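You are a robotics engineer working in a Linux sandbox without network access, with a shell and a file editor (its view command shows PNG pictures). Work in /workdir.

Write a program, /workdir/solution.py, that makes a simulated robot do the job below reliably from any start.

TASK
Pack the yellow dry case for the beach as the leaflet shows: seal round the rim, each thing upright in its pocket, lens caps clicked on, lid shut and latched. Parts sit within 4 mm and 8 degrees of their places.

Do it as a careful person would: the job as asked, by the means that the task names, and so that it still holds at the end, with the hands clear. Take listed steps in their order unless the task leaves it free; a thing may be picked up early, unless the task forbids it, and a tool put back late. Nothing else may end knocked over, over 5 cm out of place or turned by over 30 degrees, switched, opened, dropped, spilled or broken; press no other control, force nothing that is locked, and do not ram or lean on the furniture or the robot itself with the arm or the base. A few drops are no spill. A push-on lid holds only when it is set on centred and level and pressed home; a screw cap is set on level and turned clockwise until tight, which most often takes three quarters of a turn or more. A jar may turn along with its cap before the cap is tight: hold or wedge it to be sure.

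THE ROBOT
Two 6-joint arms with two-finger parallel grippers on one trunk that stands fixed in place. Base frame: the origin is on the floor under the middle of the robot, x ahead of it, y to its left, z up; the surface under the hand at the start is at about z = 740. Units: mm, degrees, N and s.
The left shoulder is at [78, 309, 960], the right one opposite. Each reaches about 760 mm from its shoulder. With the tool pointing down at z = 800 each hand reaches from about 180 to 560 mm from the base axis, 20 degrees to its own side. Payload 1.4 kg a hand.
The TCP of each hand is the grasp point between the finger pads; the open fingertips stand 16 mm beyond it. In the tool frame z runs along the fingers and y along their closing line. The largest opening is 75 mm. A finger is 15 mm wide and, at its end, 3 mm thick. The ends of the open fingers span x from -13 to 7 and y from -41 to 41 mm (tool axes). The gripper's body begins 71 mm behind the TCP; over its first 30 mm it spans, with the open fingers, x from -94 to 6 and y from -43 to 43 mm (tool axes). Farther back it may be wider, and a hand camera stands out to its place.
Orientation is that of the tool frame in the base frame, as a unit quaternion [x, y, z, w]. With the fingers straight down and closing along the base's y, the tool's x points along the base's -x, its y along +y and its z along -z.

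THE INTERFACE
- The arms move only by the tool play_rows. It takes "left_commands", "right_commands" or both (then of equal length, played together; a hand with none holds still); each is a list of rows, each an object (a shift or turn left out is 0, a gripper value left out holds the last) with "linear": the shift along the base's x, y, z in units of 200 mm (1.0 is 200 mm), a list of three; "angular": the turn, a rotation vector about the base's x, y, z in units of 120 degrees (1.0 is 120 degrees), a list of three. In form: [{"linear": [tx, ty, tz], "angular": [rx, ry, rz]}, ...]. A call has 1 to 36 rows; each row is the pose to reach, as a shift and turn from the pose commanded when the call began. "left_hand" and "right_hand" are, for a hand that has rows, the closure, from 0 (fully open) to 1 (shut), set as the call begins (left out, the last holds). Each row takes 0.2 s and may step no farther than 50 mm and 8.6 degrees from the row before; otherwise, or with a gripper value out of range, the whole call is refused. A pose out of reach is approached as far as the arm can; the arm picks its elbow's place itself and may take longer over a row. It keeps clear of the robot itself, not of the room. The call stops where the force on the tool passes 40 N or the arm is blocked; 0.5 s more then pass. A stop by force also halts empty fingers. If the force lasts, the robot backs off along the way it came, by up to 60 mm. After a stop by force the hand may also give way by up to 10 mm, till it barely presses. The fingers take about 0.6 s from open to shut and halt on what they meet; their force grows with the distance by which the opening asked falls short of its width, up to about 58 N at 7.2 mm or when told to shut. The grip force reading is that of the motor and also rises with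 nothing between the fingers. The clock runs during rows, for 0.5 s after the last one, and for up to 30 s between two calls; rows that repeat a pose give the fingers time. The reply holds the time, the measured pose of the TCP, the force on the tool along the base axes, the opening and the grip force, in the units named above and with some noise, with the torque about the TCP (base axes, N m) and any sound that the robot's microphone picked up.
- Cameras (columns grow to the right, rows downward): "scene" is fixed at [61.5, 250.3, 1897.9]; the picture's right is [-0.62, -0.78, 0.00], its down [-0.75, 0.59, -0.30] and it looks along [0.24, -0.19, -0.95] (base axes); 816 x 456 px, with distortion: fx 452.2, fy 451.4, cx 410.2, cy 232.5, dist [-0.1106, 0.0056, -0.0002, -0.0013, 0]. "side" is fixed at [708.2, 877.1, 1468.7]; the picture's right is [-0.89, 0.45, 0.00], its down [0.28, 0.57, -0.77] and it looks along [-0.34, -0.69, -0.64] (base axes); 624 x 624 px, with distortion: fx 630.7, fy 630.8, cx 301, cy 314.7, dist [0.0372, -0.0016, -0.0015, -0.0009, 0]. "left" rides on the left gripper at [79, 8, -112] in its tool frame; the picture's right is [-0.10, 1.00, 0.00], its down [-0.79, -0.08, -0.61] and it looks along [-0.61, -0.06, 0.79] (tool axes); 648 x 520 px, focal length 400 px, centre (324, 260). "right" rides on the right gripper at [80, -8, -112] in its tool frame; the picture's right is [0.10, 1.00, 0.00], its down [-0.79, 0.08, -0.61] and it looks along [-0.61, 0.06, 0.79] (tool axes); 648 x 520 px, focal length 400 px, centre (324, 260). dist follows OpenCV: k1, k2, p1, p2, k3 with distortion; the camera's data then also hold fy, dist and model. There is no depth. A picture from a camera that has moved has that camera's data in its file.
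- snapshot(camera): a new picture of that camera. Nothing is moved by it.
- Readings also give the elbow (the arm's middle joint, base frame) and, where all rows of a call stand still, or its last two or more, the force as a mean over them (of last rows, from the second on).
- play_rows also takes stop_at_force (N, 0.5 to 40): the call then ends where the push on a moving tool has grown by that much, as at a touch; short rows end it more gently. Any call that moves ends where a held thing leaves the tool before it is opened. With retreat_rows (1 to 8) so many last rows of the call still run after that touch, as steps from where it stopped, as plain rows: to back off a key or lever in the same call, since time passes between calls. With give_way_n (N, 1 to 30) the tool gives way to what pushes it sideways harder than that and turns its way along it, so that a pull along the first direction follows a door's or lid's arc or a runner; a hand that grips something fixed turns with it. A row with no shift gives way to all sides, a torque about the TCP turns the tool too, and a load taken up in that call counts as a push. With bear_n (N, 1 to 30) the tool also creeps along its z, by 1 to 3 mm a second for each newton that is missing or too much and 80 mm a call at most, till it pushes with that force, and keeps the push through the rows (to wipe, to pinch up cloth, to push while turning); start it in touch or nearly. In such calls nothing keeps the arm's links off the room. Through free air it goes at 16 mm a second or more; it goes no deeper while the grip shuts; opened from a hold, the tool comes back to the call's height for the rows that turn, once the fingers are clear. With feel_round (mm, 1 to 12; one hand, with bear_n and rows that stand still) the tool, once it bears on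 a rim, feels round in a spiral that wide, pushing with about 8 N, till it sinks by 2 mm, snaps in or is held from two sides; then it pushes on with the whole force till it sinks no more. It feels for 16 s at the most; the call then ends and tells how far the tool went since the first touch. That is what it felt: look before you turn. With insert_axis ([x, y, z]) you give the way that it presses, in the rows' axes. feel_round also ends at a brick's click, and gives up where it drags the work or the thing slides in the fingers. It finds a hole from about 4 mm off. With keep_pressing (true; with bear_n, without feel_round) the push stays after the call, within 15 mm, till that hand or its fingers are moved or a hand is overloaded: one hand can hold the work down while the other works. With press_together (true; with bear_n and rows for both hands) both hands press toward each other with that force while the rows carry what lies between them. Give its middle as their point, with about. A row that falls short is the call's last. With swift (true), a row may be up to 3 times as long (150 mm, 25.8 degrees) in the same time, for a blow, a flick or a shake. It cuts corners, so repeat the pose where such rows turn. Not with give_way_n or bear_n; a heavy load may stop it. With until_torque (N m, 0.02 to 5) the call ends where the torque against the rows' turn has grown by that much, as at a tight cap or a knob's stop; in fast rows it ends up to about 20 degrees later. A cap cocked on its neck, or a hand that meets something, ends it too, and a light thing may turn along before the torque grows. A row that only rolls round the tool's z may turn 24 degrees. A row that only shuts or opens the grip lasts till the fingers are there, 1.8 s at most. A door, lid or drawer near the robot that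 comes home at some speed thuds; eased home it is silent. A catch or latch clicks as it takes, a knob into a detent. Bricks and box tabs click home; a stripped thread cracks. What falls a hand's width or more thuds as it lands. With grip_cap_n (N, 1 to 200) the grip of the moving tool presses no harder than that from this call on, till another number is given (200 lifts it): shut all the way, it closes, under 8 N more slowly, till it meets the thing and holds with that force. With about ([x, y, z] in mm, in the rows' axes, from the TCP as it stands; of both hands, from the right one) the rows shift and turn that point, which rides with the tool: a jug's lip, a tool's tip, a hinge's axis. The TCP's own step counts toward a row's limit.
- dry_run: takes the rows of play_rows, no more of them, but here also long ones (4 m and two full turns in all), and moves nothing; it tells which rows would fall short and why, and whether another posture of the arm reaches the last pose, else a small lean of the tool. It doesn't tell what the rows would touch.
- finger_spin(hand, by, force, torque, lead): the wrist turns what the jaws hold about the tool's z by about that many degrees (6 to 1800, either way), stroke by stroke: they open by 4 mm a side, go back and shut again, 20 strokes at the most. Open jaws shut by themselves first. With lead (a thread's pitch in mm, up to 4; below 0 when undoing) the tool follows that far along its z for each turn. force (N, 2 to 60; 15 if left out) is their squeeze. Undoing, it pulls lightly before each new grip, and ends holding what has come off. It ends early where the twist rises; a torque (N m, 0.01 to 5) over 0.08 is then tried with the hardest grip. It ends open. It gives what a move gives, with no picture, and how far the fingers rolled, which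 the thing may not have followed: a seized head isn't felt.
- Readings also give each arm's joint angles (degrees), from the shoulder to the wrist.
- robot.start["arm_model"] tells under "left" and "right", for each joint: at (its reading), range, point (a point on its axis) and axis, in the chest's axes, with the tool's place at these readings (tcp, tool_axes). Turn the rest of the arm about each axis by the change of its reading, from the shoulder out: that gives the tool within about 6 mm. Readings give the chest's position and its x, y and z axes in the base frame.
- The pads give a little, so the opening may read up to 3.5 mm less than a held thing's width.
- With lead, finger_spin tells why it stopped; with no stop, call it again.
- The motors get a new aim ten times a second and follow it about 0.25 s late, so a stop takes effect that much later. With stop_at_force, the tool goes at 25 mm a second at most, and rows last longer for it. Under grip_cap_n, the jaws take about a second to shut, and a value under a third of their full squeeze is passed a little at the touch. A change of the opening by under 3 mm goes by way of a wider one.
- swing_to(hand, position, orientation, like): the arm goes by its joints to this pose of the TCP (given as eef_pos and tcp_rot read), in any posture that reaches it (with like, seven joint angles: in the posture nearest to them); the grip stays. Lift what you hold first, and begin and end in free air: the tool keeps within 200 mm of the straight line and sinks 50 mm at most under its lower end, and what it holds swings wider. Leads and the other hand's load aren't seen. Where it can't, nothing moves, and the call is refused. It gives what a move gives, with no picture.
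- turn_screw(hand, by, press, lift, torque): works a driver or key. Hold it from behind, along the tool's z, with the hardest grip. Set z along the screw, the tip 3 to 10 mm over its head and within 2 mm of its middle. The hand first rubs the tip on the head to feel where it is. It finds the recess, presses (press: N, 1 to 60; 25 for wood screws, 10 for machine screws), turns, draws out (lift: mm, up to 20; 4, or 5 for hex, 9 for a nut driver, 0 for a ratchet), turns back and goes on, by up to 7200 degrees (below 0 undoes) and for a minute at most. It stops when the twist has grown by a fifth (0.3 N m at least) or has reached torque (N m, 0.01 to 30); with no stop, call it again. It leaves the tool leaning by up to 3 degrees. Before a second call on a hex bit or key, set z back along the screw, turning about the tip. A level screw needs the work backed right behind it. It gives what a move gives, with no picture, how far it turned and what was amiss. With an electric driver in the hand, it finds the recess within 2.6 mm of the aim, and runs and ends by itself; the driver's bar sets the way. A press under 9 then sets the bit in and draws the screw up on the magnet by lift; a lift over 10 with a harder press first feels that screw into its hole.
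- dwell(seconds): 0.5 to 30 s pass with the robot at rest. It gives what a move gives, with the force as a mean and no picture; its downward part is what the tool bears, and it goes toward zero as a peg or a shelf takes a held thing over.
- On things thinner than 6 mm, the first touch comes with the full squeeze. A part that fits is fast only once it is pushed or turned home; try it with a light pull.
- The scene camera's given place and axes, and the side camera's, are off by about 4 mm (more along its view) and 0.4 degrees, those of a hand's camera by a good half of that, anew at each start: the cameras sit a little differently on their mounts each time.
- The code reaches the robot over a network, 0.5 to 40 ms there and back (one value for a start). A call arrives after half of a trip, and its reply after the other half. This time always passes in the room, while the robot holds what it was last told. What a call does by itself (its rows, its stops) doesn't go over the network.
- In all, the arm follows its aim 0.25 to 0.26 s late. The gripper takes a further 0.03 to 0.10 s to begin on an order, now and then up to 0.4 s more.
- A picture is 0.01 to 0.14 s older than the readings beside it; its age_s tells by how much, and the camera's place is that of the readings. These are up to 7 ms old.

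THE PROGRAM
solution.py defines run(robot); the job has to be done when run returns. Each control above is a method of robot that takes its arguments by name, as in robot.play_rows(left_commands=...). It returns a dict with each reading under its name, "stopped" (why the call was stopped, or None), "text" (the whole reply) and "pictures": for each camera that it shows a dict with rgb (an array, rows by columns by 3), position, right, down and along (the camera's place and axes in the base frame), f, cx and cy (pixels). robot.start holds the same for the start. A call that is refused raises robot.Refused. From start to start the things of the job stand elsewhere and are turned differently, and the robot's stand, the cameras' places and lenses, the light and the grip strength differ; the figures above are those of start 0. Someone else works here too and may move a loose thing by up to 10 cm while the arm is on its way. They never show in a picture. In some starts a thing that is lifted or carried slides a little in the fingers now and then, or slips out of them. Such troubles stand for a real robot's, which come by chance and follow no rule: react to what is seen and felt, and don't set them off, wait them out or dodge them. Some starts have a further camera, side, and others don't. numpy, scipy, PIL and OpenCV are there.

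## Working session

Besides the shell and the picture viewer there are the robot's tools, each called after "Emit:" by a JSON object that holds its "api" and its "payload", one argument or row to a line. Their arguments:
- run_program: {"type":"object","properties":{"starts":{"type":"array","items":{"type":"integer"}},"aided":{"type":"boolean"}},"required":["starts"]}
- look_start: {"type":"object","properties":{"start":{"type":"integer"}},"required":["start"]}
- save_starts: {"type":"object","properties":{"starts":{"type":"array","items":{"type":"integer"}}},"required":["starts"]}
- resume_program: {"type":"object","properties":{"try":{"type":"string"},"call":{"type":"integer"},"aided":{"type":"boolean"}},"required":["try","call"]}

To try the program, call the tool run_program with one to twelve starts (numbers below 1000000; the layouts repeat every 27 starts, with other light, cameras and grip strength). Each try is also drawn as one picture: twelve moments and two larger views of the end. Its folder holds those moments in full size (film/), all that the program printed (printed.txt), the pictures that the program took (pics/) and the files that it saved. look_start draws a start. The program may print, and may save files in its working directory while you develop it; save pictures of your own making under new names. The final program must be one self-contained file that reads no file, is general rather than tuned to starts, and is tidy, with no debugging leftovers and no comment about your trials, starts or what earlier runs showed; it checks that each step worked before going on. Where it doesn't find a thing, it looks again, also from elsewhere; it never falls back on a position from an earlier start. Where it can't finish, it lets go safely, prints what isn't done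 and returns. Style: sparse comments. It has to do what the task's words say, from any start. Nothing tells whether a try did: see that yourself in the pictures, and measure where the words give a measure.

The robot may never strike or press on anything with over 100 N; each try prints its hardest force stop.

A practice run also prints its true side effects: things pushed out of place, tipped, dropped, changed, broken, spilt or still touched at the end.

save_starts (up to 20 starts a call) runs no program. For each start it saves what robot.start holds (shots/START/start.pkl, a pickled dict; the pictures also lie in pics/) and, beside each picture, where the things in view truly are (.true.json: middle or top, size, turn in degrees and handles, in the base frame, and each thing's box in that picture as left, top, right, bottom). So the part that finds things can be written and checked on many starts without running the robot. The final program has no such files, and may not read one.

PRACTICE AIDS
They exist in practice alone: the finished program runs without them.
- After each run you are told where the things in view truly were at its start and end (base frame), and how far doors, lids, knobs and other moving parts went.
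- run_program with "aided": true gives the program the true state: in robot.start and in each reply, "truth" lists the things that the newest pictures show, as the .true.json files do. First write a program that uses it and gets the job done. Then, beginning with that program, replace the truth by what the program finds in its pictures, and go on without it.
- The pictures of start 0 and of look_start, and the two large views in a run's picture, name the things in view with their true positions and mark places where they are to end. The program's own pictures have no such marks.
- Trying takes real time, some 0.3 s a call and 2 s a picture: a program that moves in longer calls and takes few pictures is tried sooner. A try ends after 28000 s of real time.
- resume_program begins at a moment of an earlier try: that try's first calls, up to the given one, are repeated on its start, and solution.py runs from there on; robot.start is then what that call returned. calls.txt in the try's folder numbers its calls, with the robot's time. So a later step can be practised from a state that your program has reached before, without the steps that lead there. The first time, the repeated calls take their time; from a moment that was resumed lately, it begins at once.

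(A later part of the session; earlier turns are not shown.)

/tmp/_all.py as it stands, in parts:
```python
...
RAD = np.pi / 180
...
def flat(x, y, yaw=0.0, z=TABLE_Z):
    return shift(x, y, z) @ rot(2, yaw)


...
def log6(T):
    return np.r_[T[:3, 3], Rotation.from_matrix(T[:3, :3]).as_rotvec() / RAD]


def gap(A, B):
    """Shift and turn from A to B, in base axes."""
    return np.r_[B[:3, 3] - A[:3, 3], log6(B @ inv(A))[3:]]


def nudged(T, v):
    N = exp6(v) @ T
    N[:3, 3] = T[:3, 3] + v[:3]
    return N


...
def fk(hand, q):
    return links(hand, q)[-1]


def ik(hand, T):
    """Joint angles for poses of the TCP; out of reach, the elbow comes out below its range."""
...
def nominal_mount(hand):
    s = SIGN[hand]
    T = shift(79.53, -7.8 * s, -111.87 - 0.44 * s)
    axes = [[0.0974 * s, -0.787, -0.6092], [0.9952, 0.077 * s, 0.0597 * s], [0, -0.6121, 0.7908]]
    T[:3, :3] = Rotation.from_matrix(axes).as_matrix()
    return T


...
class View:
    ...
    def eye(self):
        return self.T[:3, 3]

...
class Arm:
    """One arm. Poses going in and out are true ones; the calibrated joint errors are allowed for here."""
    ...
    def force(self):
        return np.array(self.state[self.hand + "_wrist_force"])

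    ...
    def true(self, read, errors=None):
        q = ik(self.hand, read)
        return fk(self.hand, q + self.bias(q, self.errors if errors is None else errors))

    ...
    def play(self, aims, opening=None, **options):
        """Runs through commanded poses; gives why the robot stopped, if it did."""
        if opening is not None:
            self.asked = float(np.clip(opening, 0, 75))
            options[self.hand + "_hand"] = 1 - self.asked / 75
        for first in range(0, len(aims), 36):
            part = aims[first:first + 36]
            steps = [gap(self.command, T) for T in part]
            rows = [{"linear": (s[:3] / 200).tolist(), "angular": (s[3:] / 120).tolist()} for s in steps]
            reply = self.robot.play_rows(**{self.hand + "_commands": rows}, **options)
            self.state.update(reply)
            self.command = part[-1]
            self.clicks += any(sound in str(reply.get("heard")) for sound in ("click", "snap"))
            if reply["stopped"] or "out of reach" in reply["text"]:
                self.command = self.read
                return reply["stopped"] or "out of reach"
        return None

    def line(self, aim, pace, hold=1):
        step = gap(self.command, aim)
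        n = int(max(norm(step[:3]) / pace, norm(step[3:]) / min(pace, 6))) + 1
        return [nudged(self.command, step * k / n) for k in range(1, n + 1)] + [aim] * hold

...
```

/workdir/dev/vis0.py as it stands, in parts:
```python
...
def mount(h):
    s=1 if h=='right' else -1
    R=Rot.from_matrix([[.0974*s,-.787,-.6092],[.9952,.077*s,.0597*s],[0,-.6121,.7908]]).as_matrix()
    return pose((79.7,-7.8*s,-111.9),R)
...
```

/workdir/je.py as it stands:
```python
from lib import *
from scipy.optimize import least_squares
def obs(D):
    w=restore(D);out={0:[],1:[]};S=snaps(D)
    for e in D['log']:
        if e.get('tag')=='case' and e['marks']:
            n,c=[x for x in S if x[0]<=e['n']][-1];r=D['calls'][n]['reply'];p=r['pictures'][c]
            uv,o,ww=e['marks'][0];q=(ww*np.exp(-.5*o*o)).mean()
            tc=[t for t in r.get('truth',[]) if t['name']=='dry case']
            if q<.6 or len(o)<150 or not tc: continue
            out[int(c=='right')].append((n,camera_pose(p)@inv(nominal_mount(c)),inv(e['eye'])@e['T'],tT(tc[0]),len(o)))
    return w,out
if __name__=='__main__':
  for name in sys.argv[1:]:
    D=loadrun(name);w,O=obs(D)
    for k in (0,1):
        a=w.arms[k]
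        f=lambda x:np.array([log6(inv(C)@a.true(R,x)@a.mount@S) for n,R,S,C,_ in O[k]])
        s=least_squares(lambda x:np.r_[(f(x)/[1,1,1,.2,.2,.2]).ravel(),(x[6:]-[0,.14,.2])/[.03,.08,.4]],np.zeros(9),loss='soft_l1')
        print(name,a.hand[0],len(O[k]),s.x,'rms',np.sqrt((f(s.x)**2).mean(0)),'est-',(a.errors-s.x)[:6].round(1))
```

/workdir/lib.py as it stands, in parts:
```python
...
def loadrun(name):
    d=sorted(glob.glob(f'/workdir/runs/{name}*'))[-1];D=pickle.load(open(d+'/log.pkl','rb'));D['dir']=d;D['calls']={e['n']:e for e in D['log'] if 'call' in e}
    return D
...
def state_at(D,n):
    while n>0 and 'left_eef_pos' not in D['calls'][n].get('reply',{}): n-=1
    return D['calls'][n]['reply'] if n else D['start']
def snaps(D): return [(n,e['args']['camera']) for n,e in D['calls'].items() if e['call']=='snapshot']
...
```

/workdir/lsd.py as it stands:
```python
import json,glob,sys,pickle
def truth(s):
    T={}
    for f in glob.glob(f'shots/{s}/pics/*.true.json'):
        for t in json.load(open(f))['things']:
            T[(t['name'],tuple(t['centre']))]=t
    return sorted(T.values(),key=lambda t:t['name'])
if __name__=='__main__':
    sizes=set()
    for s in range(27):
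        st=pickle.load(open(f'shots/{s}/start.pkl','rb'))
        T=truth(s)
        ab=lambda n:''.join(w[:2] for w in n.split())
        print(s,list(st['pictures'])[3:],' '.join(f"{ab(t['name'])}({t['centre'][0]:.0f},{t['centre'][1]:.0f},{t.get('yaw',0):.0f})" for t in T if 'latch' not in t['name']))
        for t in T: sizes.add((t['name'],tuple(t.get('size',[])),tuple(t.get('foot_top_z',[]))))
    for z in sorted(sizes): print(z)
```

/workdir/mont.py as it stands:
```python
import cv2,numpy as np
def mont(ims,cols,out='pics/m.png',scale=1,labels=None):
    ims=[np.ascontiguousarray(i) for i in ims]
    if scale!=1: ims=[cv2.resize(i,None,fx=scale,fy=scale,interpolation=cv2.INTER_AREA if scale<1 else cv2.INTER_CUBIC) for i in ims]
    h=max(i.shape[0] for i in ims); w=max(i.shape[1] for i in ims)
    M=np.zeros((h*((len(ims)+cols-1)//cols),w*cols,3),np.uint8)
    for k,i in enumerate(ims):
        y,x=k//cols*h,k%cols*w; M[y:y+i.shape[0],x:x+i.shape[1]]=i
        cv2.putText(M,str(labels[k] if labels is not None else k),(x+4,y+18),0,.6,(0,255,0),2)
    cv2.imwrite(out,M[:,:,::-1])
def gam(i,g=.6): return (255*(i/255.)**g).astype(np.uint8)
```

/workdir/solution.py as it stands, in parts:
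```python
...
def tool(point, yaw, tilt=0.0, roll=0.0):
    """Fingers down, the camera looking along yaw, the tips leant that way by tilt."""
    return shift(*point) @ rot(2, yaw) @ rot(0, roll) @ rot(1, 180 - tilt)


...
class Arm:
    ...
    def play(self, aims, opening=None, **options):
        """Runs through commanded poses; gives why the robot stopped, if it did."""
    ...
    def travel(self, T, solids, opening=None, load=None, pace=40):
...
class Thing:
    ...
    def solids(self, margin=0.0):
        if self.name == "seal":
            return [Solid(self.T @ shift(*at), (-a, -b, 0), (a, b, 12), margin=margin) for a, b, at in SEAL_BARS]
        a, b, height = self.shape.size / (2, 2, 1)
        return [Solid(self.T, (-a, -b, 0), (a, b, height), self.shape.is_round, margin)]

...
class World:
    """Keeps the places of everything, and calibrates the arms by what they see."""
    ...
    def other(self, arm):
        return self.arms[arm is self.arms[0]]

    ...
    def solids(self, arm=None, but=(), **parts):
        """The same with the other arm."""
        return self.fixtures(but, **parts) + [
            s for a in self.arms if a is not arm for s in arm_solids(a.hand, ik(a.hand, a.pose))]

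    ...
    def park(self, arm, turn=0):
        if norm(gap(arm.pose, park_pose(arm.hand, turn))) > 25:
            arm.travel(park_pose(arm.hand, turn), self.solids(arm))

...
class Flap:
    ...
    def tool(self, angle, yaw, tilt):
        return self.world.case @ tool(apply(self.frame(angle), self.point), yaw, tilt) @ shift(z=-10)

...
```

```bash
cd /workdir && cat > /tmp/a.py <<'E'
from je import *
for name in ('015_start0','016_start1','015_start2','016_start3','016_start4','016_start5','011_start14'):
    D=loadrun(name);w,O=obs(D)
    if name=='016_start1': O={k:[o for o in v if o[0]<280] for k,v in O.items()}
    else: O={k:[o for o in v if o[0]<max(D['calls'])-60] for k,v in O.items()}
    C=O[0][0][3]
    def f(x,k): return np.array([log6(inv(C@flat(*x[18:],0))@w.arms[k].true(R,x[9*k:9*k+9])@w.arms[k].mount@S) for n,R,S,_,_ in O[k]])
    pr=np.array([2,2,2,4,4,4,.03,.08,.4]*2+[2,2,.6]);x0=np.array([0,0,0,0,0,0,0,.14,.2]*2+[0,0,0])
    s=least_squares(lambda x:np.r_[(np.vstack([f(x,0),f(x,1)])/[1,1,1,.2,.2,.2]).ravel(),(x-x0)/pr],x0,loss='soft_l1')
    for k in(0,1):
        a=w.arms[k];n=O[k][0][0];w.state.update(state_at(D,n))
        print(name,k,s.x[9*k:9*k+9],'rms',np.sqrt((f(s.x,k)**2).mean(0)),'m',log6(inv(nominal_mount(a.hand))@a.mount).round(1),norm(log6(inv(a.read)@O[k][0][1])).round(1))
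    if name=='016_start5':
        for o,r in list(zip(O[1],f(s.x,1)))[:22]: print('   ',o[0],ik('right',o[1]).round(0),r.round(1),o[4])
E
PYTHONPATH=. python3 /tmp/a.py
```

```text
Traceback (most recent call last):
  File "/tmp/a.py", line 1, in <module>
    from je import *
  File "/workdir/je.py", line 1, in <module>
    from lib import *
  File "/workdir/lib.py", line 4, in <module>
    exec(compile(_src,'/tmp/_all.py','exec'))
    ~~~~^^^^^^^^^^^^^^^^^^^^^^^^^^^^^^^^^^^^^
  File "/tmp/_all.py", line 11, in <module>
    import cv2
ModuleNotFoundError: No module named 'cv2'
```

```bash
cd /workdir && python3 - < /tmp/a.py
```

```text
015_start0 0 [ 0.88 -0.53 -0.41 -0.14 -1.07 -1.16  0.04  0.2   0.31] rms [0.92 1.07 1.02 0.1  0.12 0.14] m [-1.6 -0.9 -1.6  0.1 -0.1  0.1] 0.6
015_start0 1 [-0.68 -0.31 -1.42  0.74  0.1   4.31  0.05  0.27  0.71] rms [1.03 0.99 0.82 0.11 0.07 0.15] m [ 0.6 -0.5  0.6  0.   0.1  0.1] 0.3
016_start1 0 [ 1.27  0.63 -1.36  1.87 -3.01 -0.83  0.01  0.13  0.48] rms [1.02 0.87 0.54 0.11 0.12 0.16] m [ 1.8 -0.1 -3.9  0.1  0.1  0.2] 0.3
016_start1 1 [-0.67  0.02 -0.51  1.46  0.02 -0.4   0.02  0.12  0.4 ] rms [1.43 0.95 0.94 0.07 0.15 0.19] m [ 2.3 -1.7  0.8  0.1  0.1 -0. ] 0.1
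015_start2 0 [-1.31 -0.55 -0.85 -2.2   1.83  3.89  0.04  0.13  0.44] rms [1.15 0.49 0.27 0.15 0.13 0.14] m [-1.2 -0.   1.5  0.1 -0.   0.1] 0.2
015_start2 1 [-0.17  0.99 -1.64  0.64 -1.86  3.   -0.02  0.1   0.33] rms [0.97 1.46 0.83 0.26 0.16 0.12] m [ 0.8 -2.2 -5.5  0.1  0.1  0.1] 0.8
016_start3 0 [ 1.41  0.34 -0.51  2.34 -0.49 -1.21 -0.01  0.11  0.08] rms [0.77 0.87 0.29 0.14 0.09 0.08] m [-1.  -1.   0.8  0.  -0.1 -0.2] 0.8
016_start3 1 [ 0.78 -0.19 -0.17 -0.97  1.   -2.92  0.01  0.14  0.26] rms [2.06 0.41 0.75 0.05 0.12 0.12] m [-0.6 -3.3  2.8  0.1 -0.   0. ] 0.2
016_start4 0 [-0.71 -0.38 -0.74 -1.34 -0.74 -1.12  0.02  0.18  0.29] rms [1.24 0.8  0.8  0.14 0.2  0.16] m [ 0.2 -1.  -3.3 -0.   0.   0. ] 0.6
016_start4 1 [-0.69  0.47 -0.76  1.35 -2.01 -1.09 -0.    0.12  0.38] rms [1.1  0.98 0.66 0.17 0.14 0.16] m [ 2.3  0.1 -0.2  0.1  0.1 -0.1] 0.6
016_start5 0 [-1.68 -0.99 -0.2   0.92  0.54  3.27  0.05  0.23  0.67] rms [1.22 0.95 0.38 0.21 0.12 0.14] m [ 1.3 -1.5 -5.2 -0.   0.1  0. ] 0.4
016_start5 1 [-3.17  2.48 -3.01  9.24  2.39 -2.57  0.01  0.21  1.29] rms [2.35 2.38 1.34 0.11 0.32 0.16] m [-0.3 -1.4 -0.3  0.  -0.  -0. ] 0.3
    17 [ 62.  37.  52.  74. -26. -83.] [ 2.1  1.   1.8  0.1 -0.4 -0.4] 663
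    19 [ 49.   6. 116.  11.  -4. 105.] [ 2.9 -0.5  2.7 -0.  -0.9 -0.2] 619
    23 [ 69.  18. 124. -10. -36. -82.] [ 0.3 -1.8  4.6  0.2 -1.3 -0.5] 653
    25 [32. 36. 72. 45. 23. 24.] [ 2.5  0.2  0.6 -0.3  0.1 -0.1] 669
    27 [  40.   45.   63.   49.   20. -107.] [-0.7  0.6  0.1  0.   0.   0.2] 639
    284 [ 31.  61.  44.  42.  31. -51.] [-0.8  9.2 -0.5 -0.   0.1 -0.1] 324
    287 [ 33.  55.  55.  34.  30. -48.] [ 0.7  2.4 -1.4  0.1  0.   0. ] 324
    297 [ 32.  49.  62.  33.  32. -48.] [ 3.2  2.8 -1.   0.1  0.  -0.2] 345
    308 [ 55.  62.  40.  53. -23.  55.] [ 1.2 -0.7 -0.  -0.1 -0.4 -0.2] 366
    311 [ 56.  64.  38.  52. -23.  55.] [-0.9 -2.1 -0.6 -0.1 -0.4 -0. ] 333
    320 [ 57.  66.  29.  60. -23.  55.] [-5.1  1.2  1.5 -0.1 -0.4 -0.1] 401
    338 [ 51.  60.  45.  51.   8. -36.] [-2.   0.7 -0.   0.  -0.   0. ] 183
    344 [ 52.  62.  34.  61.   7. -36.] [-7.5  5.1  3.1  0.1  0.2  0.1] 204
    347 [ 52.  65.  36.  56.   7. -36.] [-6.1  3.3  0.9  0.   0.   0.1] 183
    361 [ 51.  62.  38.  58.   7. -36.] [-2.8  3.6  0.8  0.   0.  -0.1] 204
    470 [  46.   50.   65.   52.   -8. -103.] [ 1.4  1.3 -0.2  0.1  0.  -0.2] 179
    478 [  46.   49.   65.   54.   -8. -103.] [ 0.2  0.5  0.3  0.1 -0.2 -0.1] 158
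    495 [  47.   49.   63.   57.   -8. -101.] [-1.1 -0.5  0.7  0.1 -0.1  0.1] 206
    506 [44. 54. 50. 60. -6. 46.] [-1.6 -0.9 -0.  -0.1 -0.1 -0. ] 290
    509 [45. 56. 54. 55. -7. 46.] [-0.7 -1.2 -1.3  0.  -0.1 -0. ] 244
    519 [45. 53. 54. 58. -7. 46.] [-1.4 -1.9 -0.3 -0.  -0.1  0. ] 274
    531 [ 45.  53.  56.  56.   1. -44.] [-1.3 -0.9 -1.1 -0.1  0.1  0.1] 240
011_start14 0 [ 0.33  0.22 -0.9  -0.05  0.79  0.07 -0.01  0.14  0.68] rms [0.91 0.65 0.3  0.07 0.09 0.11] m [ 2.2 -0.3  0.5  0.1 -0.  -0.3] 0.3
011_start14 1 [ 0.87 -0.73 -0.29 -2.26 -1.08  0.79  0.03  0.16  0.43] rms [0.55 0.39 0.35 0.05 0.1  0.08] m [-0.7 -0.8  1.1  0.1  0.   0.2] 0.5
```

```bash
cd /workdir && for s in 1 3 4 5; do echo == $s; awk '/plan name=seal/{f=1} /plan name=wide/{f=0} f' runs/016_start$s/o.txt | grep -E "held|over|down|inspect" | cut -c1-130; done; python3 - <<'E'
from lib import *
for s in (1,3):
  D=loadrun(f'016_start{s}')
  for n,c in snaps(D):
    if 56<n<84: print(s,n,[(t['centre'],t['yaw'],t['foot_top_z']) for t in D['calls'][n]['reply']['truth'] if t['name'] in('case seal','dry case')])
E
```

```text
== 1
61 held name=seal kept=0.9 slid=0.9 d=[2.4 -0.2 -0.6 -0.2 -0. 0. ] wide=[0. -0.1 0. ] q=0.90/201
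63 held name=seal kept=0.83 slid=0.83 d=[2.3 -0.1 -0.4 -0.5 -0. -0.3] wide=[0. -0.1 -0. ] q=0.83/204
66 held name=seal kept=0.83 slid=0.83 d=[2.3 -0.2 -0.2 -0.7 -0.3 -0.2] wide=[-0. 0.1 -0.1] q=0.83/204
70 over off=[-0. -0.1 3.8 -0. 0. -0.1] lead=[-0.4 -1.9 0.1 -0.5 0.1 0.3]
71 held name=seal kept=0.82 slid=0.82 d=[2.3 -0.2 -0.3 -0.9 -0.2 -0.3] wide=[-0. 0. -0.1] q=0.82/203
75 over off=[-0. 0.7 3.2 0.2 -0.1 -0. ] lead=[0.1 -1.4 0.8 -0.5 0.1 0. ]
77 down off=[0.9 2.4 -1.1 0.4 0.3 -0. ] lead=[-1.6 -0.3 -3.6 0.1 0.5 0. ]
82 inspect name=seal qs=[33.5 90.3 90.2] high=17.5 q=0.90/376
84 inspect name=seal qs=[34.2 90.1 90.1] high=17.6 q=0.90/366
94 down off=[-0.1 -0.3 -0.5 -0. -0.2 -0.1] lead=[-1.6 0.6 -4.1 0.2 0.8 0.1]
100 inspect name=seal qs=[92.2 91.9 67.6] high=0.1 q=0.92/213
== 3
56 held name=seal kept=0.93 slid=0.93 d=[0.9 0.1 -0. -0. 0.3 0.2] wide=[0. -0.1 0. ] q=0.93/222
59 held name=seal kept=0.8 slid=0.8 d=[0.7 0.1 0.6 -0.4 0.2 0.3] wide=[-0.1 0.3 -0.1] q=0.80/222
62 held name=seal kept=0.83 slid=0.83 d=[0.8 0.1 0.4 -0.5 0.2 0.3] wide=[-0.1 0.1 -0. ] q=0.83/223
66 over off=[0.1 -0.5 3.8 0.1 0.1 -0.2] lead=[2.3 -0.3 0.8 -0.3 -0.6 0.3]
67 held name=seal kept=0.86 slid=0.86 d=[0.7 0.1 0.6 -0.5 0.2 0.3] wide=[-0.1 0.2 -0. ] q=0.86/224
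71 over off=[0.4 0. 2.8 -0.2 -0.1 0.2] lead=[3. -0.3 0.7 -0.2 -0.9 0.1]
73 down off=[3.2 2.6 -0.9 0.2 0.3 0. ] lead=[-0.9 -0.4 -4.3 -0.3 0. 0.3]
78 inspect name=seal qs=[60.7 92.7 92.8] high=16.6 q=0.93/372
80 inspect name=seal qs=[58.5 92.8 92.9] high=16.7 q=0.93/363
88 down off=[-0. -0.5 -1.5 0. 0.1 0.1] lead=[-2.1 -0.1 -2.4 -0.1 0.2 0.1]
93 inspect name=seal qs=[93.8 94.1 94.1] high=0.1 q=0.94/254
== 4
51 held name=seal kept=0.89 slid=0.9 d=[-1.6 0.1 -1.3 0.1 0.6 0.2] wide=[0.1 -0.3 0. ] q=0.90/242
53 held name=seal kept=0.86 slid=0.86 d=[-1.7 0.1 -0.9 0.4 0.5 0. ] wide=[0.1 -0.4 0.1] q=0.86/242
56 held name=seal kept=0.87 slid=0.87 d=[-1.9 0.2 -0.4 0.5 0.4 0. ] wide=[0.1 -0.3 0.1] q=0.87/241
60 over off=[-0.2 0.7 5.3 0.1 0.1 0. ] lead=[0.4 1. -0.5 0.3 -0.3 0.1]
61 held name=seal kept=0.86 slid=0.87 d=[-1.9 0.2 -0.4 0.6 0.4 -0. ] wide=[0. -0.2 0. ] q=0.86/241
65 over off=[-0.1 -0.3 2.1 -0. -0.1 0. ] lead=[1.4 0. 1.4 0.5 -0.6 -0. ]
67 down off=[0.8 0. -6.5 -0.1 -0.9 0.1] lead=[0.9 0.7 -0. 0.4 -0.4 -0. ]
72 inspect name=seal qs=[88.9 89.8 89.4] high=0.2 q=0.89/198
== 5
92 held name=seal kept=0.91 slid=0.92 d=[0.4 -0.1 -1. -0.1 0.3 -0. ] wide=[0.1 -0.3 0.1] q=0.91/210
94 held name=seal kept=0.78 slid=0.79 d=[0.4 -0.1 -0.6 0.3 0.2 0. ] wide=[0.1 -0.3 0. ] q=0.78/211
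97 held name=seal kept=0.9 slid=0.9 d=[0.3 -0. -0.8 0.5 0.1 -0. ] wide=[0.1 -0.3 0.1] q=0.90/210
101 over off=[-1.3 -0.7 1.8 -0.3 0.2 0.1] lead=[0.1 0.6 2. 0.2 -0.1 -0. ]
102 held name=seal kept=0.87 slid=0.87 d=[0.3 -0. -0.9 0.6 0.2 -0.1] wide=[-0. 0.4 0.2] q=0.85/170
106 over off=[-0.4 -1.1 1.4 -0.2 0.1 0. ] lead=[0.8 1.2 -0.1 0.3 -0.3 -0.2]
108 down off=[-0.5 -0.3 -7.2 -0.2 -0.9 -0. ] lead=[0.1 0.7 -1.9 0.3 -0. -0.2]
113 inspect name=seal qs=[93.2 93.9 80.3] high=0.2 q=0.93/216
1 61 [([517.0, 50.0, 766.0], -90.0, [740.0, 792.0]), ([655.0, 389.0, 782.0], -159.0, [774.0, 790.0])]
1 63 [([517.0, 50.0, 766.0], -90.0, [740.0, 792.0]), ([520.0, 53.0, 816.0], 91.0, [807.0, 826.0])]
1 66 [([517.0, 50.0, 766.0], -90.0, [740.0, 792.0]), ([519.0, 50.0, 805.0], 90.0, [799.0, 811.0])]
1 71 [([517.0, 50.0, 766.0], -90.0, [740.0, 792.0]), ([518.0, 51.0, 801.0], 90.0, [794.0, 808.0])]
1 82 [([517.0, 50.0, 766.0], -90.0, [740.0, 792.0]), ([522.0, 51.0, 798.0], 90.0, [791.0, 805.0])]
3 59 [([557.0, 212.0, 766.0], -44.0, [740.0, 792.0]), ([555.0, 215.0, 813.0], -44.0, [803.0, 823.0])]
3 62 [([557.0, 212.0, 766.0], -44.0, [740.0, 792.0]), ([558.0, 211.0, 805.0], -44.0, [798.0, 811.0])]
3 67 [([557.0, 212.0, 766.0], -44.0, [740.0, 792.0]), ([557.0, 211.0, 800.0], -44.0, [793.0, 806.0])]
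3 78 [([557.0, 212.0, 766.0], -44.0, [740.0, 792.0]), ([562.0, 213.0, 798.0], -44.0, [791.0, 805.0])]
3 80 [([557.0, 212.0, 766.0], -44.0, [740.0, 792.0]), ([562.0, 213.0, 798.0], -44.0, [791.0, 805.0])]
3 82 [([557.0, 212.0, 766.0], -44.0, [740.0, 792.0]), ([562.0, 213.0, 798.0], -44.0, [791.0, 805.0])]
```

```bash
cd /workdir && cat > /tmp/a.py <<'E'
from lib import *
def jac(h,q):
    T=fk(h,q);return np.array([gap(T,fk(h,q+.01*e))*100 for e in np.eye(6)]).T
X=[];Y=[]
for name in ('015_start0','016_start1','015_start2','016_start3','016_start4','016_start5','011_start14'):
    D=loadrun(name);x=[];y=[]
    for e in D['log']:
        if e.get('tag') in('down','home','press','over') and len(e['lead'])==6:
            c=D['calls'][e['n']]
            if c['call']!='play_rows': continue
            h='left' if 'left_commands' in c['args'] else 'right';r=c['reply'];a=Arm(None,h,r)
            q=ik(h,a.read);dq=ik(h,nudged(a.read,e['lead']))-q;J=jac(h,q)
            tau=J[:3].T@np.array(r[h+'_wrist_force'])/1000/RAD+J[3:].T@np.array(r[h+'_torque'])
            x.append(dq);y.append(tau)
    x,y=np.array(x),np.array(y);X.append(x);Y.append(y)
    print(name,len(x),np.array([np.polyfit(x[:,j],y[:,j],1)[0] for j in range(6)]).round(3).tolist(),np.array([np.corrcoef(x[:,j],y[:,j])[0,1] for j in range(6)]))
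X=np.vstack(X);Y=np.vstack(Y)
ims=[]
for j in range(6):
    im=np.full((300,400,3),255,np.uint8);sx=np.percentile(abs(X[:,j]),99)*1.1;sy=np.percentile(abs(Y[:,j]),99)*1.1
    cv2.line(im,(200,0),(200,300),(200,200,200));cv2.line(im,(0,150),(400,150),(200,200,200))
    for a,b in zip(X[:,j],Y[:,j]): cv2.circle(im,(int(200+200*a/sx),int(150-150*b/sy)),1,(0,0,0),-1)
    cv2.putText(im,f'x {sx:.2f} y {sy:.2f}',(200,290),0,.6,(255,0,0),1);ims.append(im)
mont(ims,3)
E
python3 - < /tmp/a.py
```

```text
015_start0 107 [-0.148, -5.121, -1.322, -0.18, -0.172, -0.013] [-0.06 -0.76 -0.4  -0.17 -0.39 -0.02]
016_start1 114 [-3.969, -0.632, -0.425, -0.087, -0.335, -0.061] [-0.66 -0.14 -0.37 -0.18 -0.76 -0.21]
015_start2 17 [0.971, -4.741, -3.031, 0.065, -0.201, 0.425] [ 0.22 -0.82 -0.42  0.04 -0.63  0.37]
016_start3 4 [-6.082, -5.737, -1.723, -0.431, 0.645, -0.039] [-0.75 -0.93 -0.47 -0.28  0.68 -0.05]
016_start4 60 [-0.55, -1.053, -0.254, -0.285, -0.146, -0.065] [-0.17 -0.36 -0.14 -0.2  -0.44 -0.14]
016_start5 104 [-2.088, -2.404, -0.099, -0.345, -0.195, -0.034] [-0.4  -0.61 -0.04 -0.32 -0.74 -0.08]
011_start14 52 [-0.257, -5.78, -2.198, -0.142, -0.109, -0.052] [-0.11 -0.78 -0.5  -0.23 -0.28 -0.11]
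```

View /workdir/pics/m.png

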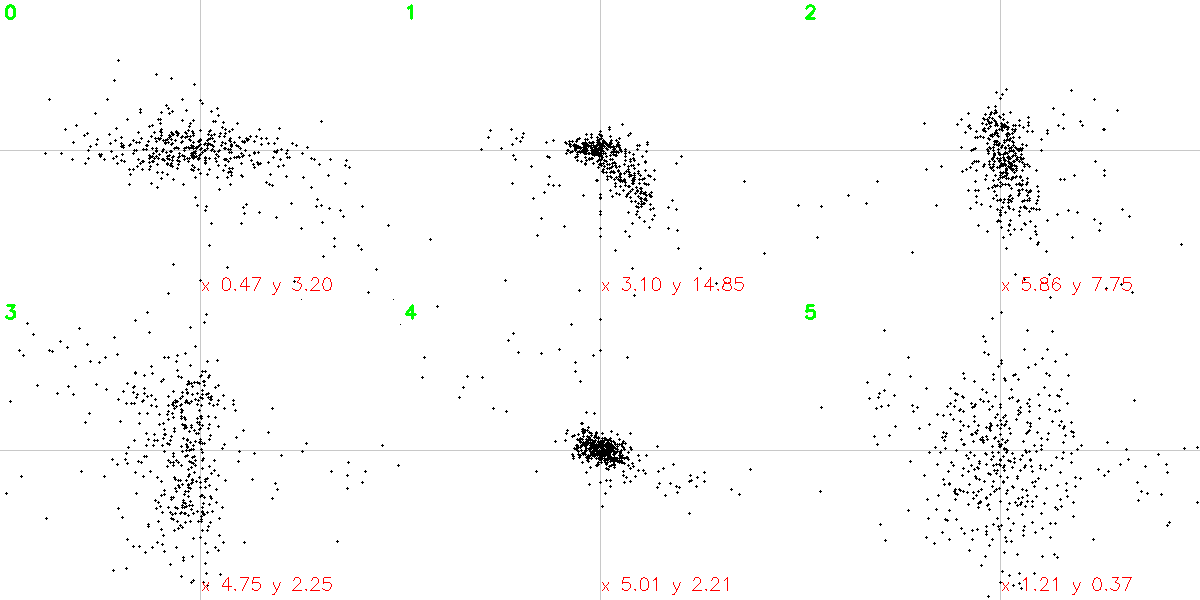

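```bash
cd /workdir && cat > dev/e6.py <<'E'

def main(robot):
    np.set_printoptions(precision=2)
    w=World(robot)
    for a,T in ((w.arms[0],tool((430,250,900),-10,5)),(w.arms[1],tool((600,-150,930),20,35))):
        w.park(w.other(a))
        a.travel(T,w.solids(a),20)
        h=a.hand;q0=ik(h,a.command)
        def go(dqs):
            a.play([fk(h,q0+np.array(d)*np.ones(6)) for d in dqs]);return ik(h,a.read)-q0
        P=lambda *x:print(*x,file=REC.out)
        P('+',go([1,2,2,1.5,1,.5,0,0]));P(' wait',go([0]*15))
        P('-',go([-1,-2,-2,-1.5,-1,-.5,0,0]));P(' wait',go([0]*15))
        for k in range(1,9): P(' step',round(-.2*k,1),go([-.2*k]*2))
        B=np.array([.2,.3,.4,.6,.6,.4])
        for A,per in ((1,1),(2,1),(1,2),(2,2)):
            r=[]
            for s in (1,-1):
                go(np.array([1,2,2,1.5,1,.5,0,0])*s)
                r.append(go([B*A*(-1)**(k//per)*min(1,(16-k)/10) for k in range(17)]))
            P('dither',A,per,'mid',(r[0]+r[1])/2,'half',(r[0]-r[1])/2)
E
cat src/*.py dev/rec.py dev/e6.py > solution.py
```

```text
(no output)
```

Emit:
{"api": "run_program", "payload": {
  "starts": [1],
  "aided": true
}}

```text
start 1: the program ran to its end; ended at 97 s after 45 calls; force stops 0; side effects: none; picture: runs/017_start1/film.png
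truly, at the start (base frame, mm): dry case middle [517.0, 50.0, 766.0], turned -90.0 degrees; wide lens middle [369.0, 388.0, 767.0], turned -86.0 degrees; macro lens middle [386.0, 308.0, 771.0], turned -125.0 degrees; spare phone middle [604.0, -253.0, 779.0], turned -87.0 degrees; camera card middle [552.0, -215.0, 762.0], turned -87.0 degrees; camera card middle [556.0, -295.0, 762.0], turned -87.0 degrees; orange power bank middle [533.0, -126.0, 769.0], turned -180.0 degrees; spare battery middle [395.0, -397.0, 766.0], turned 116.0 degrees; spare battery middle [341.0, -105.0, 766.0], turned 61.0 degrees; spare battery middle [736.0, -115.0, 766.0], turned -14.0 degrees; pocket card reader middle [342.0, -255.0, 763.0], turned -151.0 degrees; silica gel canister middle [479.0, -221.0, 763.0], turned 0.0 degrees; case seal middle [657.0, 388.0, 746.0], turned -159.0 degrees; large lens cap middle [422.0, 619.0, 746.0], turned -66.0 degrees; small lens cap middle [369.0, 222.0, 746.0], turned 103.0 degrees; left dry case latch middle [392.0, 118.0, 769.0], turned to 65.0 degrees (shut 0.0, open 65.0)
truly, at the end (base frame, mm): dry case middle [517.0, 50.0, 766.0], turned -90.0 degrees; wide lens middle [369.0, 388.0, 767.0], turned -86.0 degrees; macro lens middle [386.0, 308.0, 771.0], turned -125.0 degrees; spare phone middle [604.0, -253.0, 779.0], turned -87.0 degrees; camera card middle [552.0, -215.0, 762.0], turned -87.0 degrees; camera card middle [556.0, -295.0, 762.0], turned -87.0 degrees; orange power bank middle [533.0, -126.0, 769.0], turned -180.0 degrees; spare battery middle [395.0, -397.0, 766.0], turned 116.0 degrees; spare battery middle [341.0, -105.0, 766.0], turned 61.0 degrees; spare battery middle [736.0, -115.0, 766.0], turned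 -14.0 degrees; pocket card reader middle [342.0, -255.0, 763.0], turned -151.0 degrees; silica gel canister middle [479.0, -221.0, 763.0], turned 0.0 degrees; case seal middle [657.0, 388.0, 746.0], turned -159.0 degrees; large lens cap middle [422.0, 619.0, 746.0], turned -66.0 degrees; small lens cap middle [369.0, 222.0, 746.0], turned 103.0 degrees; slotted block middle [578.0, -254.0, 749.0], turned -87.0 degrees
truly, parts that move: left dry case latch turns from 0 (shut) to 65 (open) degrees: 65 at the start, 65 to 65 on the way, 65 at the end
Traceback (most recent call last):
  File "solution.py", line 926, in play
    reply = self.robot.play_rows(**{self.hand + "_commands": rows}, **options)
  File "solution.py", line 2082, in f
    try: r=getattr(s._r,name)(**k)
           ~~~~~~~~~~~~~~~~~~^^^^^
Refused: row 1 steps farther than a row can; nothing moved
```

```bash
cd /workdir && cat runs/017_start1/o.txt
```

```text
+ [ 0.12  0.04  0.1   0.01 -0.08  0.11]
 wait [0.08 0.02 0.13 0.   0.04 0.07]
- [ 0.02 -0.17  0.02 -0.07 -0.28  0.  ]
 wait [ 0.03 -0.18  0.01 -0.05 -0.29  0.01]
 step -0.2 [-0.13  0.12 -0.87  0.3  -0.38 -0.04]
 step -0.4 [-0.47 -0.25 -0.43 -0.23 -0.2  -0.26]
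 step -0.6 [-0.62 -0.64 -0.41 -0.68 -0.37 -0.29]
 step -0.8 [-0.57 -0.85 -0.64 -0.84 -0.92 -0.29]
 step -1.0 [-0.87 -0.96 -0.89 -1.07 -1.04 -0.95]
 step -1.2 [-1.12 -0.96 -1.44 -0.99 -1.09 -1.08]
 step -1.4 [-1.24 -1.23 -1.48 -1.29 -1.38 -1.12]
 step -1.6 [-1.49 -1.36 -1.84 -1.29 -1.55 -1.15]
dither 1 1 mid [ 0.03  0.    0.    0.02 -0.12 -0.04] half [ 0.09  0.05 -0.15  0.09 -0.06  0.03]
dither 2 1 mid [ 0.02 -0.05  0.1  -0.02 -0.01  0.01] half [ 0.05  0.14 -0.11  0.07 -0.07  0.05]
dither 1 2 mid [-0.01 -0.08  0.15 -0.04 -0.01 -0.02] half [-0.02  0.01 -0.06  0.05 -0.06 -0.02]
dither 2 2 mid [ 0.09 -0.14  0.21 -0.1  -0.07  0.08] half [ 0.08  0.12 -0.24  0.17 -0.11 -0.16]
+ [ 0.09  0.03  0.25 -0.15  0.04  0.02]
 wait [ 0.1  -0.    0.31 -0.17  0.04  0.02]
- [-0.02 -0.36  0.57 -0.5  -0.36 -0.24]
 wait [-0.01 -0.25  0.36 -0.29 -0.35 -0.23]
 step -0.2 [-0.24 -0.26  0.12 -0.26 -0.16 -0.27]
 step -0.4 [-0.34 -0.34 -0.4  -0.37 -0.29 -0.32]
 step -0.6 [-0.56 -0.81  0.   -0.89 -0.51 -0.65]
 step -0.8 [-0.87 -0.71 -0.81 -0.63 -0.64 -0.78]
 step -1.0 [-1.08 -0.86 -1.44 -0.65 -0.77 -1.05]
 step -1.2 [-1.23 -1.02 -1.95 -0.68 -0.92 -1.29]
 step -1.4 [-1.36 -1.3  -1.86 -1.07 -1.48 -1.41]
 step -1.6 [-1.69 -1.68 -1.16 -1.65 -1.27 -1.68]
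45 REFUSED row 1 steps farther than a row can; nothing moved
Traceback (most recent call last):
  File "solution.py", line 926, in play
    reply = self.robot.play_rows(**{self.hand + "_commands": rows}, **options)
  File "solution.py", line 2082, in f
    try: r=getattr(s._r,name)(**k)
           ~~~~~~~~~~~~~~~~~~^^^^^
Refused: row 1 steps farther than a row can; nothing moved
45 cpu 0
```

```bash
cd /workdir && f(){ awk -v a=$2 -v b=$3 '$1>=a && $1<b' runs/016_start$1/o.txt | grep -E "plan|held|over|down|home|press|case " | sed 's/name=//; s/wide=.*//; s/ f=.*//' | cut -c1-110; }; f 1 147 202; f 1 225 265; f 4 306 382
```

```text
147 case d=[0.4 -0.2 0.6 0.1 -0.1 -0.1] q=0.88/296
147 plan large cap hand=left cost=1.0 last=True tilt=10
157 held large cap kept=0.95 slid=0.95 d=[1.3 -0.1 1. -0. 0.7 0. ] 
159 held large cap kept=0.9 slid=0.91 d=[1.3 -0.1 1. -0. 0.7 0. ] 
159 case d=[0.5 -0.4 -0.3 0.1 -0.1 -0. ] q=0.85/161
161 held large cap kept=0.92 slid=0.92 d=[1.3 -0.1 1. -0. 0.6 0. ] 
161 case d=[-0.6 0.2 -0.5 0.1 -0.2 0. ] q=0.84/150
164 over off=[-0.1 -0.9 3. -0.1 0.1 0.1] lead=[0.2 0.2 0.7 -0.2 -0. -0.1]
165 down off=[-1.5 -0.7 -0.7 -0.2 1. 0.2] lead=[0.5 1.4 -5. 0.7 0. -0.2]
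169 held large cap kept=0.9 slid=0.9 d=[1.4 -0.1 0.9 -0. 0.7 0. ] 
169 case d=[1.5 -1. -0.1 0.1 -0.1 -0.2] q=0.86/151
171 held large cap kept=0.92 slid=0.92 d=[1.3 -0.1 1. -0. 0.7 0. ] 
171 case d=[1.4 -0.5 -0.3 0.1 -0.1 -0.1] q=0.85/145
174 over off=[-0.1 0.5 1.7 0.1 -0. 0.1] lead=[0.8 0.2 0.2 0.2 -0. 0.1]
175 down off=[-2.1 -1.1 -1. -0.4 0.8 0.2] lead=[-0.6 2. -6.6 1. 0.4 -0. ]
179 over off=[-1.4 -0.8 3.4 0. -0.1 0.4] lead=[-0.5 -0.1 -1.1 -0.2 0.2 0. ]
180 down off=[-3.2 -0.7 -0.8 -0.1 0.7 0.5] lead=[-0.3 1.5 -6.3 0.6 0.3 -0.1]
184 over off=[2.2 0.3 3.5 -0.1 -0.2 0.6] lead=[0.9 0.1 -0.4 -0.1 0.1 -0.3]
185 down off=[-0.2 -0.9 -1. -0.1 0.8 0.5] lead=[-0.2 2.3 -5.3 0.9 0.1 -0.2]
189 held large cap kept=0.93 slid=0.93 d=[1.4 -0.1 0.9 -0. 0.5 -0. ] 
189 case d=[0.7 -0.5 -0.1 0.1 -0.1 -0.1] q=0.87/156
191 held large cap kept=0.92 slid=0.92 d=[1.3 -0.1 0.9 -0. 0.4 -0. ] 
191 case d=[1.2 -0.8 -0.5 0.1 -0.1 -0.1] q=0.86/152
194 over off=[0.3 1.5 2.5 0. -0.2 0.3] lead=[0.3 0.3 0.6 0. -0. 0.1]
195 down off=[-0.7 0.6 -4.9 -0. 0.2 0.5] lead=[-0.5 1.2 -1.5 0.4 0. -0.2]
196 press lead=[-0.3 1.5 -4.2 0.6 0. 0. ]
197 press lead=[0.2 1.9 -7.2 1. -0.1 -0.1]
198 press lead=[0.4 1.4 -9.4 1.2 -0.1 -0.1]
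225 case d=[-0.5 0.8 0.7 0. -0. 0.2] q=0.87/210
225 plan power bank hand=right cost=2.3 last=True tilt=35
236 held power bank kept=0.94 slid=0.94 d=[0.3 -0. -0.3 -0.1 -0.2 0. ] 
238 held power bank kept=0.96 slid=0.96 d=[0.7 -0.2 -1.4 -0.1 0.5 -0.1] 
238 case d=[-2.7 0.3 0.1 0. 0.4 0.2] q=0.88/318
241 held power bank kept=0.97 slid=0.97 d=[0.7 -0.2 -1.5 -0.1 0.5 -0.2] 
241 case d=[-0.6 1. -0.2 0. 0.4 -0.1] q=0.88/306
244 over off=[0.1 0.8 0.8 0.1 -0. -0.1] lead=[1.1 2. 3.2 0.4 -0.4 0.2]
245 down off=[4.8 -0.1 -1.8 -0.3 -1.1 -0. ] lead=[0.7 -1.8 -3.9 -0.7 -0. 0.1]
249 held power bank kept=0.96 slid=0.96 d=[0.6 -0.2 -1.3 -0.1 0.6 -0.1] 
249 case d=[-1. 0.8 -0.1 0. 0.3 0.1] q=0.89/300
252 held power bank kept=0.97 slid=0.97 d=[0.7 -0.2 -1.4 -0.1 0.6 -0.1] 
252 case d=[0.5 0.6 -0.1 -0. 0.3 -0.1] q=0.89/308
253 over off=[-0.1 0.3 0.1 0. -0. 0.2] lead=[1.5 2.3 4. 0.8 -0.1 -0. ]
254 down off=[3.6 -0.1 -2.2 0.2 -1.1 0.2] lead=[1. -0.3 -3.3 -0.2 -0.2 -0. ]
258 over off=[-2.6 0.1 1.1 -0. 0.3 0.1] lead=[1. 2.1 2.6 0.4 -0.1 -0.1]
259 down off=[-1.7 0.2 -7. -0.1 0. 0. ] lead=[1.2 1.5 1.2 0.2 -0.1 -0. ]
261 home off=[-2.1 1.2 -23.7 0.1 0.2 0.1] lead=[2. 1.6 -0.3 0.3 -0.2 -0.1]
306 case d=[1.4 0.6 0.2 0. 0.2 -0.1] q=0.61/104
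306 plan canister hand=right cost=1.3 last=True tilt=25
315 held canister kept=0.9 slid=0.9 d=[1.6 -0. 0.2 0. -1.1 -0. ] 
317 held canister kept=0.9 slid=0.86 d=[1.7 -0. -0. 0. -1.2 -0. ] 
317 case d=[2.4 0.2 -1. -0.1 -0.1 -0.1] q=0.91/128
320 held canister kept=0.88 slid=0.91 d=[1.9 -0. -0.3 0. -1.3 -0. ] 
320 case d=[1.2 0.1 -0.2 -0. 0. -0.1] q=0.91/134
323 over off=[2.1 1.1 5. 0. -0.4 0.5] lead=[-2. -1.4 0.9 -0. -0.1 -0.4]
324 down off=[4.6 1.2 0.1 0.1 -0.9 0.4] lead=[-3.9 -2.4 -3.8 -0.3 0.3 -0.3]
328 held canister kept=0.86 slid=0.87 d=[1.1 -0.1 -0.3 0. 1.2 -0. ] 
328 case d=[1.1 0.4 -0.7 -0.1 -0.1 -0.1] q=0.91/127
331 held canister kept=0.9 slid=0.91 d=[0.7 -0.1 0.7 0. 1.8 -0. ] 
331 case d=[-0.2 -1.5 -0.4 0. 0. 0.1] q=0.91/135
334 over off=[0.9 0.2 4.2 -0.1 -0.3 0.3] lead=[-2.5 -1.3 2.1 0.1 -0.2 -0.4]
335 down off=[1.7 0.1 -0.1 -0. -0.5 0.3] lead=[-3.1 -1.3 -3.1 -0.1 -0. -0.4]
339 over off=[0. 1. 4.7 0.2 -0.3 0.4] lead=[-2.5 -1.9 0.9 0.2 -0.2 -0.4]
340 down off=[-1.1 -0.2 -6.5 0.2 -0.2 0.2] lead=[-2.2 -0.3 2.6 0.3 -0.3 -0.2]
342 home off=[-1. -0.6 -23.5 0.2 -0.3 0.1] lead=[-2.4 -0.1 -2.1 0.2 -0.2 -0.1]
346 case d=[1.3 0.6 0.1 -0. 0. -0.1] q=0.91/101
346 plan card reader hand=right cost=1.4 last=True tilt=25
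356 held card reader kept=0.93 slid=0.93 d=[0.6 0. 0.9 -0. -0.2 0. ] 
358 held card reader kept=0.92 slid=0.94 d=[0.9 0. 0.1 -0. -0. 0. ] 
358 case d=[0.9 0.5 0.2 0.2 -0.2 -0.1] q=0.93/211
361 held card reader kept=0.93 slid=0.94 d=[1.1 0. -0.1 -0. -0.1 0. ] 
361 case d=[-1.3 -1.8 1.1 0.4 0. 0.2] q=0.93/191
364 over off=[0.3 0.4 2.8 0. 0. -0. ] lead=[-1.7 0.1 3.3 0.1 -0.6 -0. ]
365 down off=[-1.5 2.5 -0.8 0.5 0.4 0.2] lead=[-3.5 -1.3 -2.8 -0.3 -0.1 -0.2]
369 held card reader kept=0.91 slid=0.93 d=[1.1 0. -0.4 -0. 0.1 0. ] 
369 case d=[1.1 0.7 0.4 0.1 -0.1 -0.1] q=0.93/211
372 held card reader kept=0.93 slid=0.95 d=[1.3 -0. -0.6 -0. -0.1 0. ] 
372 case d=[-0.3 -0.4 0.6 0.2 0. 0.1] q=0.93/192
375 over off=[0.5 0.3 1.3 0.2 -0.1 0.1] lead=[-0.3 -1.7 2.2 -0.2 -0.4 -0.1]
376 down off=[1.2 0.1 -7.1 -0.2 -0.4 0.3] lead=[-0.4 -1.1 1.2 0. -0.8 -0.3]
378 home off=[2.1 0.1 -23.8 -0.1 -0.2 0.3] lead=[-0.4 -0.1 -1.2 -0.1 -0.7 -0.3]
```

```bash
cd /workdir && python3 - <<'E'
from lib import *
D=loadrun('017')
for n,e in D['calls'].items():
    if 'reply' not in e or not(3<=n<=14 or 33<=n): continue
    h='left' if 'left_commands' in e['args'] else 'right';r=e['reply'];a=Arm(None,h,r)
    print(n,r['t'],r[h+'_joint angles'],ik(h,a.read).round(1),r[h+'_eef_pos'],r[h+'_tcp_rot'],(np.array(e['args'][h+'_commands'][-1]['linear'])*200).round(1))
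E
```

```text
3 6.2 [7.8, 28.9, 0.0, 84.4, 60.4, 89.8, -2.2] [-7.7 28.9 84.5 60.3 -0.3  2.2] [435.6, 249.9, 905.6] [0.087, 0.995, -0.005, 0.055] [0. 0. 0.]
4 9.8 [7.8, 28.9, 0.0, 84.4, 60.4, 89.8, -2.2] [-7.8 28.8 84.5 60.3 -0.2  2.2] [435.5, 249.9, 905.6] [0.087, 0.995, -0.004, 0.055] [0. 0. 0.]
5 11.9 [7.9, 28.7, 0.0, 84.4, 60.2, 89.6, -2.2] [-7.8 28.7 84.4 60.3 -0.5  2.1] [436.3, 248.4, 907.2] [0.087, 0.994, -0.007, 0.058] [0. 0. 0.]
6 15.4 [7.9, 28.6, 0.0, 84.4, 60.2, 89.6, -2.2] [-7.8 28.6 84.4 60.3 -0.5  2.1] [436.3, 248.5, 907.3] [0.087, 0.994, -0.007, 0.058] [0. 0. 0.]
7 16.3 [8.0, 28.9, 0.0, 83.5, 60.6, 89.5, -2.1] [-8.  28.9 83.5 60.6 -0.6  2.1] [438.7, 246.8, 909.1] [0.088, 0.994, -0.008, 0.06] [ 1.7 -2.3  2. ]
8 17.2 [8.3, 28.5, 0.0, 84.0, 60.0, 89.5, -1.9] [-8.3 28.6 83.9 60.1 -0.4  1.9] [438.8, 244.8, 909.5] [0.089, 0.994, -0.007, 0.064] [ 1.7 -2.3  2. ]
9 18.1 [8.5, 28.2, 0.0, 83.9, 59.7, 89.4, -1.8] [-8.5 28.2 84.  59.7 -0.6  1.8] [440.7, 243.0, 911.8] [0.09, 0.993, -0.009, 0.071] [ 1.7 -2.3  2.1]
10 19.0 [8.5, 28.0, 0.0, 83.6, 59.6, 88.9, -1.8] [-8.4 28.  83.7 59.5 -1.1  1.8] [442.5, 241.5, 914.1] [0.09, 0.993, -0.014, 0.076] [ 1.6 -2.4  2.1]
11 19.9 [8.8, 27.8, 0.0, 83.5, 59.2, 88.8, -1.2] [-8.7 27.9 83.5 59.3 -1.2  1.2] [444.3, 238.3, 915.9] [0.087, 0.993, -0.016, 0.081] [ 1.6 -2.4  2.1]
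12 20.9 [9.0, 27.9, 0.0, 82.9, 59.4, 88.8, -1.0] [-9.  27.9 82.9 59.3 -1.3  1. ] [446.3, 236.0, 918.3] [0.088, 0.992, -0.017, 0.085] [ 1.6 -2.4  2.2]
13 21.8 [9.1, 27.6, 0.0, 82.9, 59.1, 88.4, -1.0] [-9.1 27.6 82.9 59.1 -1.6  1. ] [447.6, 234.1, 920.2] [0.089, 0.992, -0.02, 0.09] [ 1.6 -2.4  2.2]
14 22.7 [9.4, 27.4, 0.0, 82.7, 58.9, 88.3, -0.9] [-9.3 27.5 82.5 59.1 -1.7  1. ] [449.0, 231.6, 922.6] [0.091, 0.991, -0.022, 0.094] [ 1.5 -2.4  2.2]
33 80.1 [15.1, 44.7, 0.0, 56.7, 42.1, 87.1, -4.1] [15.1 44.8 56.5 42.3  2.9 -4.1] [604.5, -147.7, 939.1] [-0.166, 0.935, 0.054, 0.309] [ 0. -0.  0.]
34 83.6 [15.1, 44.7, 0.0, 56.7, 42.1, 87.1, -4.1] [15.1 44.7 56.6 42.2  2.9 -4.1] [604.4, -147.7, 939.1] [-0.166, 0.935, 0.054, 0.309] [0. 0. 0.]
35 85.7 [15.0, 44.5, 0.0, 56.6, 42.1, 87.4, -4.3] [15.  44.4 56.8 41.9  2.5 -4.3] [605.5, -150.0, 941.4] [-0.166, 0.934, 0.05, 0.313] [0. 0. 0.]
36 89.2 [15.0, 44.5, 0.0, 56.7, 42.1, 87.4, -4.3] [15.  44.5 56.6 42.1  2.5 -4.3] [605.4, -149.9, 941.3] [-0.166, 0.934, 0.05, 0.312] [0. 0. 0.]
37 90.1 [14.7, 44.4, 0.0, 56.5, 42.1, 87.3, -4.4] [14.8 44.5 56.4 42.2  2.7 -4.4] [606.6, -151.4, 942.9] [-0.165, 0.934, 0.051, 0.314] [ 2.2 -2.2  3.5]
38 91.0 [14.6, 44.4, 0.0, 55.8, 42.1, 87.3, -4.5] [14.6 44.4 55.9 42.   2.6 -4.4] [609.2, -152.2, 947.2] [-0.164, 0.932, 0.05, 0.32] [ 2.2 -2.2  3.6]
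39 92.0 [14.4, 44.0, 0.0, 56.2, 41.6, 87.5, -4.7] [14.4 43.9 56.3 41.5  2.4 -4.8] [610.6, -155.0, 950.1] [-0.164, 0.93, 0.047, 0.325] [ 2.2 -2.3  3.6]
40 92.9 [14.1, 43.9, 0.0, 55.7, 41.6, 87.7, -4.9] [14.1 44.  55.4 41.8  2.2 -4.9] [613.3, -158.0, 953.8] [-0.162, 0.929, 0.045, 0.329] [ 2.1 -2.3  3.6]
41 93.8 [13.9, 43.8, 0.0, 54.9, 41.7, 87.9, -5.1] [13.9 43.9 54.8 41.8  2.1 -5.2] [616.1, -160.0, 959.4] [-0.162, 0.927, 0.043, 0.336] [ 2.1 -2.3  3.6]
42 94.7 [13.7, 43.8, 0.0, 54.1, 41.8, 88.1, -5.4] [13.8 43.7 54.3 41.7  1.9 -5.4] [618.4, -161.7, 964.3] [-0.162, 0.925, 0.041, 0.342] [ 2.  -2.3  3.7]
43 95.7 [13.6, 43.5, 0.0, 54.2, 41.5, 88.5, -5.6] [13.6 43.4 54.4 41.3  1.4 -5.5] [620.2, -164.3, 967.3] [-0.16, 0.923, 0.036, 0.347] [ 2.  -2.3  3.7]
44 96.6 [13.3, 43.0, 0.0, 55.1, 40.7, 88.5, -5.8] [13.3 43.1 55.1 40.8  1.6 -5.8] [620.7, -167.2, 967.6] [-0.16, 0.922, 0.036, 0.349] [ 2.  -2.4  3.7]
```

```bash
cd /workdir && cat > dev/e6.py <<'E'

def main(robot):
    np.set_printoptions(precision=2)
    w=World(robot)
    P=lambda *x:print(*x,file=REC.out)
    for a,T in ((w.arms[0],tool((430,250,900),-10,5)),(w.arms[1],tool((600,-100,880),20,25))):
        w.park(w.other(a))
        a.travel(T,w.solids(a),20)
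        h=a.hand;C=a.command
        def go(steps):
            a.play([nudged(C,np.r_[s,np.zeros(6-len(s))]) for s in steps]);return gap(a.command,a.read)
        def rep(name,f,n=8):
            R=np.array([f(k) for k in range(n)]);P(h,name,'mean',R.mean(0),'sd',R.std(0))
        rep('tiny',lambda k:go([(0,0,.02*k)]*2))
        rep('0.3',lambda k:go([(0,0,.3*(k%2))]*2))
        rep('updown fast',lambda k:go([(0,0,6),(0,0,6),(0,0,0),(0,0,0)]))
        rep('updown slow',lambda k:go([(0,0,6)]*2+[(0,0,6-.5*i) for i in range(13)]+[(0,0,0)]))
        rep('updown hold',lambda k:go([(0,0,6)]*2+[(0,0,6-2*i) for i in range(4)]+[(0,0,0)]*10))
        rep('sway',lambda k:go([(0,0,6)]*2+[(np.cos(i)*min(1,(24-i)/5),np.sin(i)*min(1,(24-i)/5),6-.25*i) for i in range(25)]+[(0,0,0)]))
        rep('steps down',lambda k:go([(0,0,-1.5*k)]*2))
        rep('far',lambda k:go([(0,0,20),(0,0,40),(0,0,30),(0,0,20),(0,0,10),(0,0,0),(0,0,0)]))
E
cat src/*.py dev/rec.py dev/e6.py > solution.py
```

```text
(no output)
```

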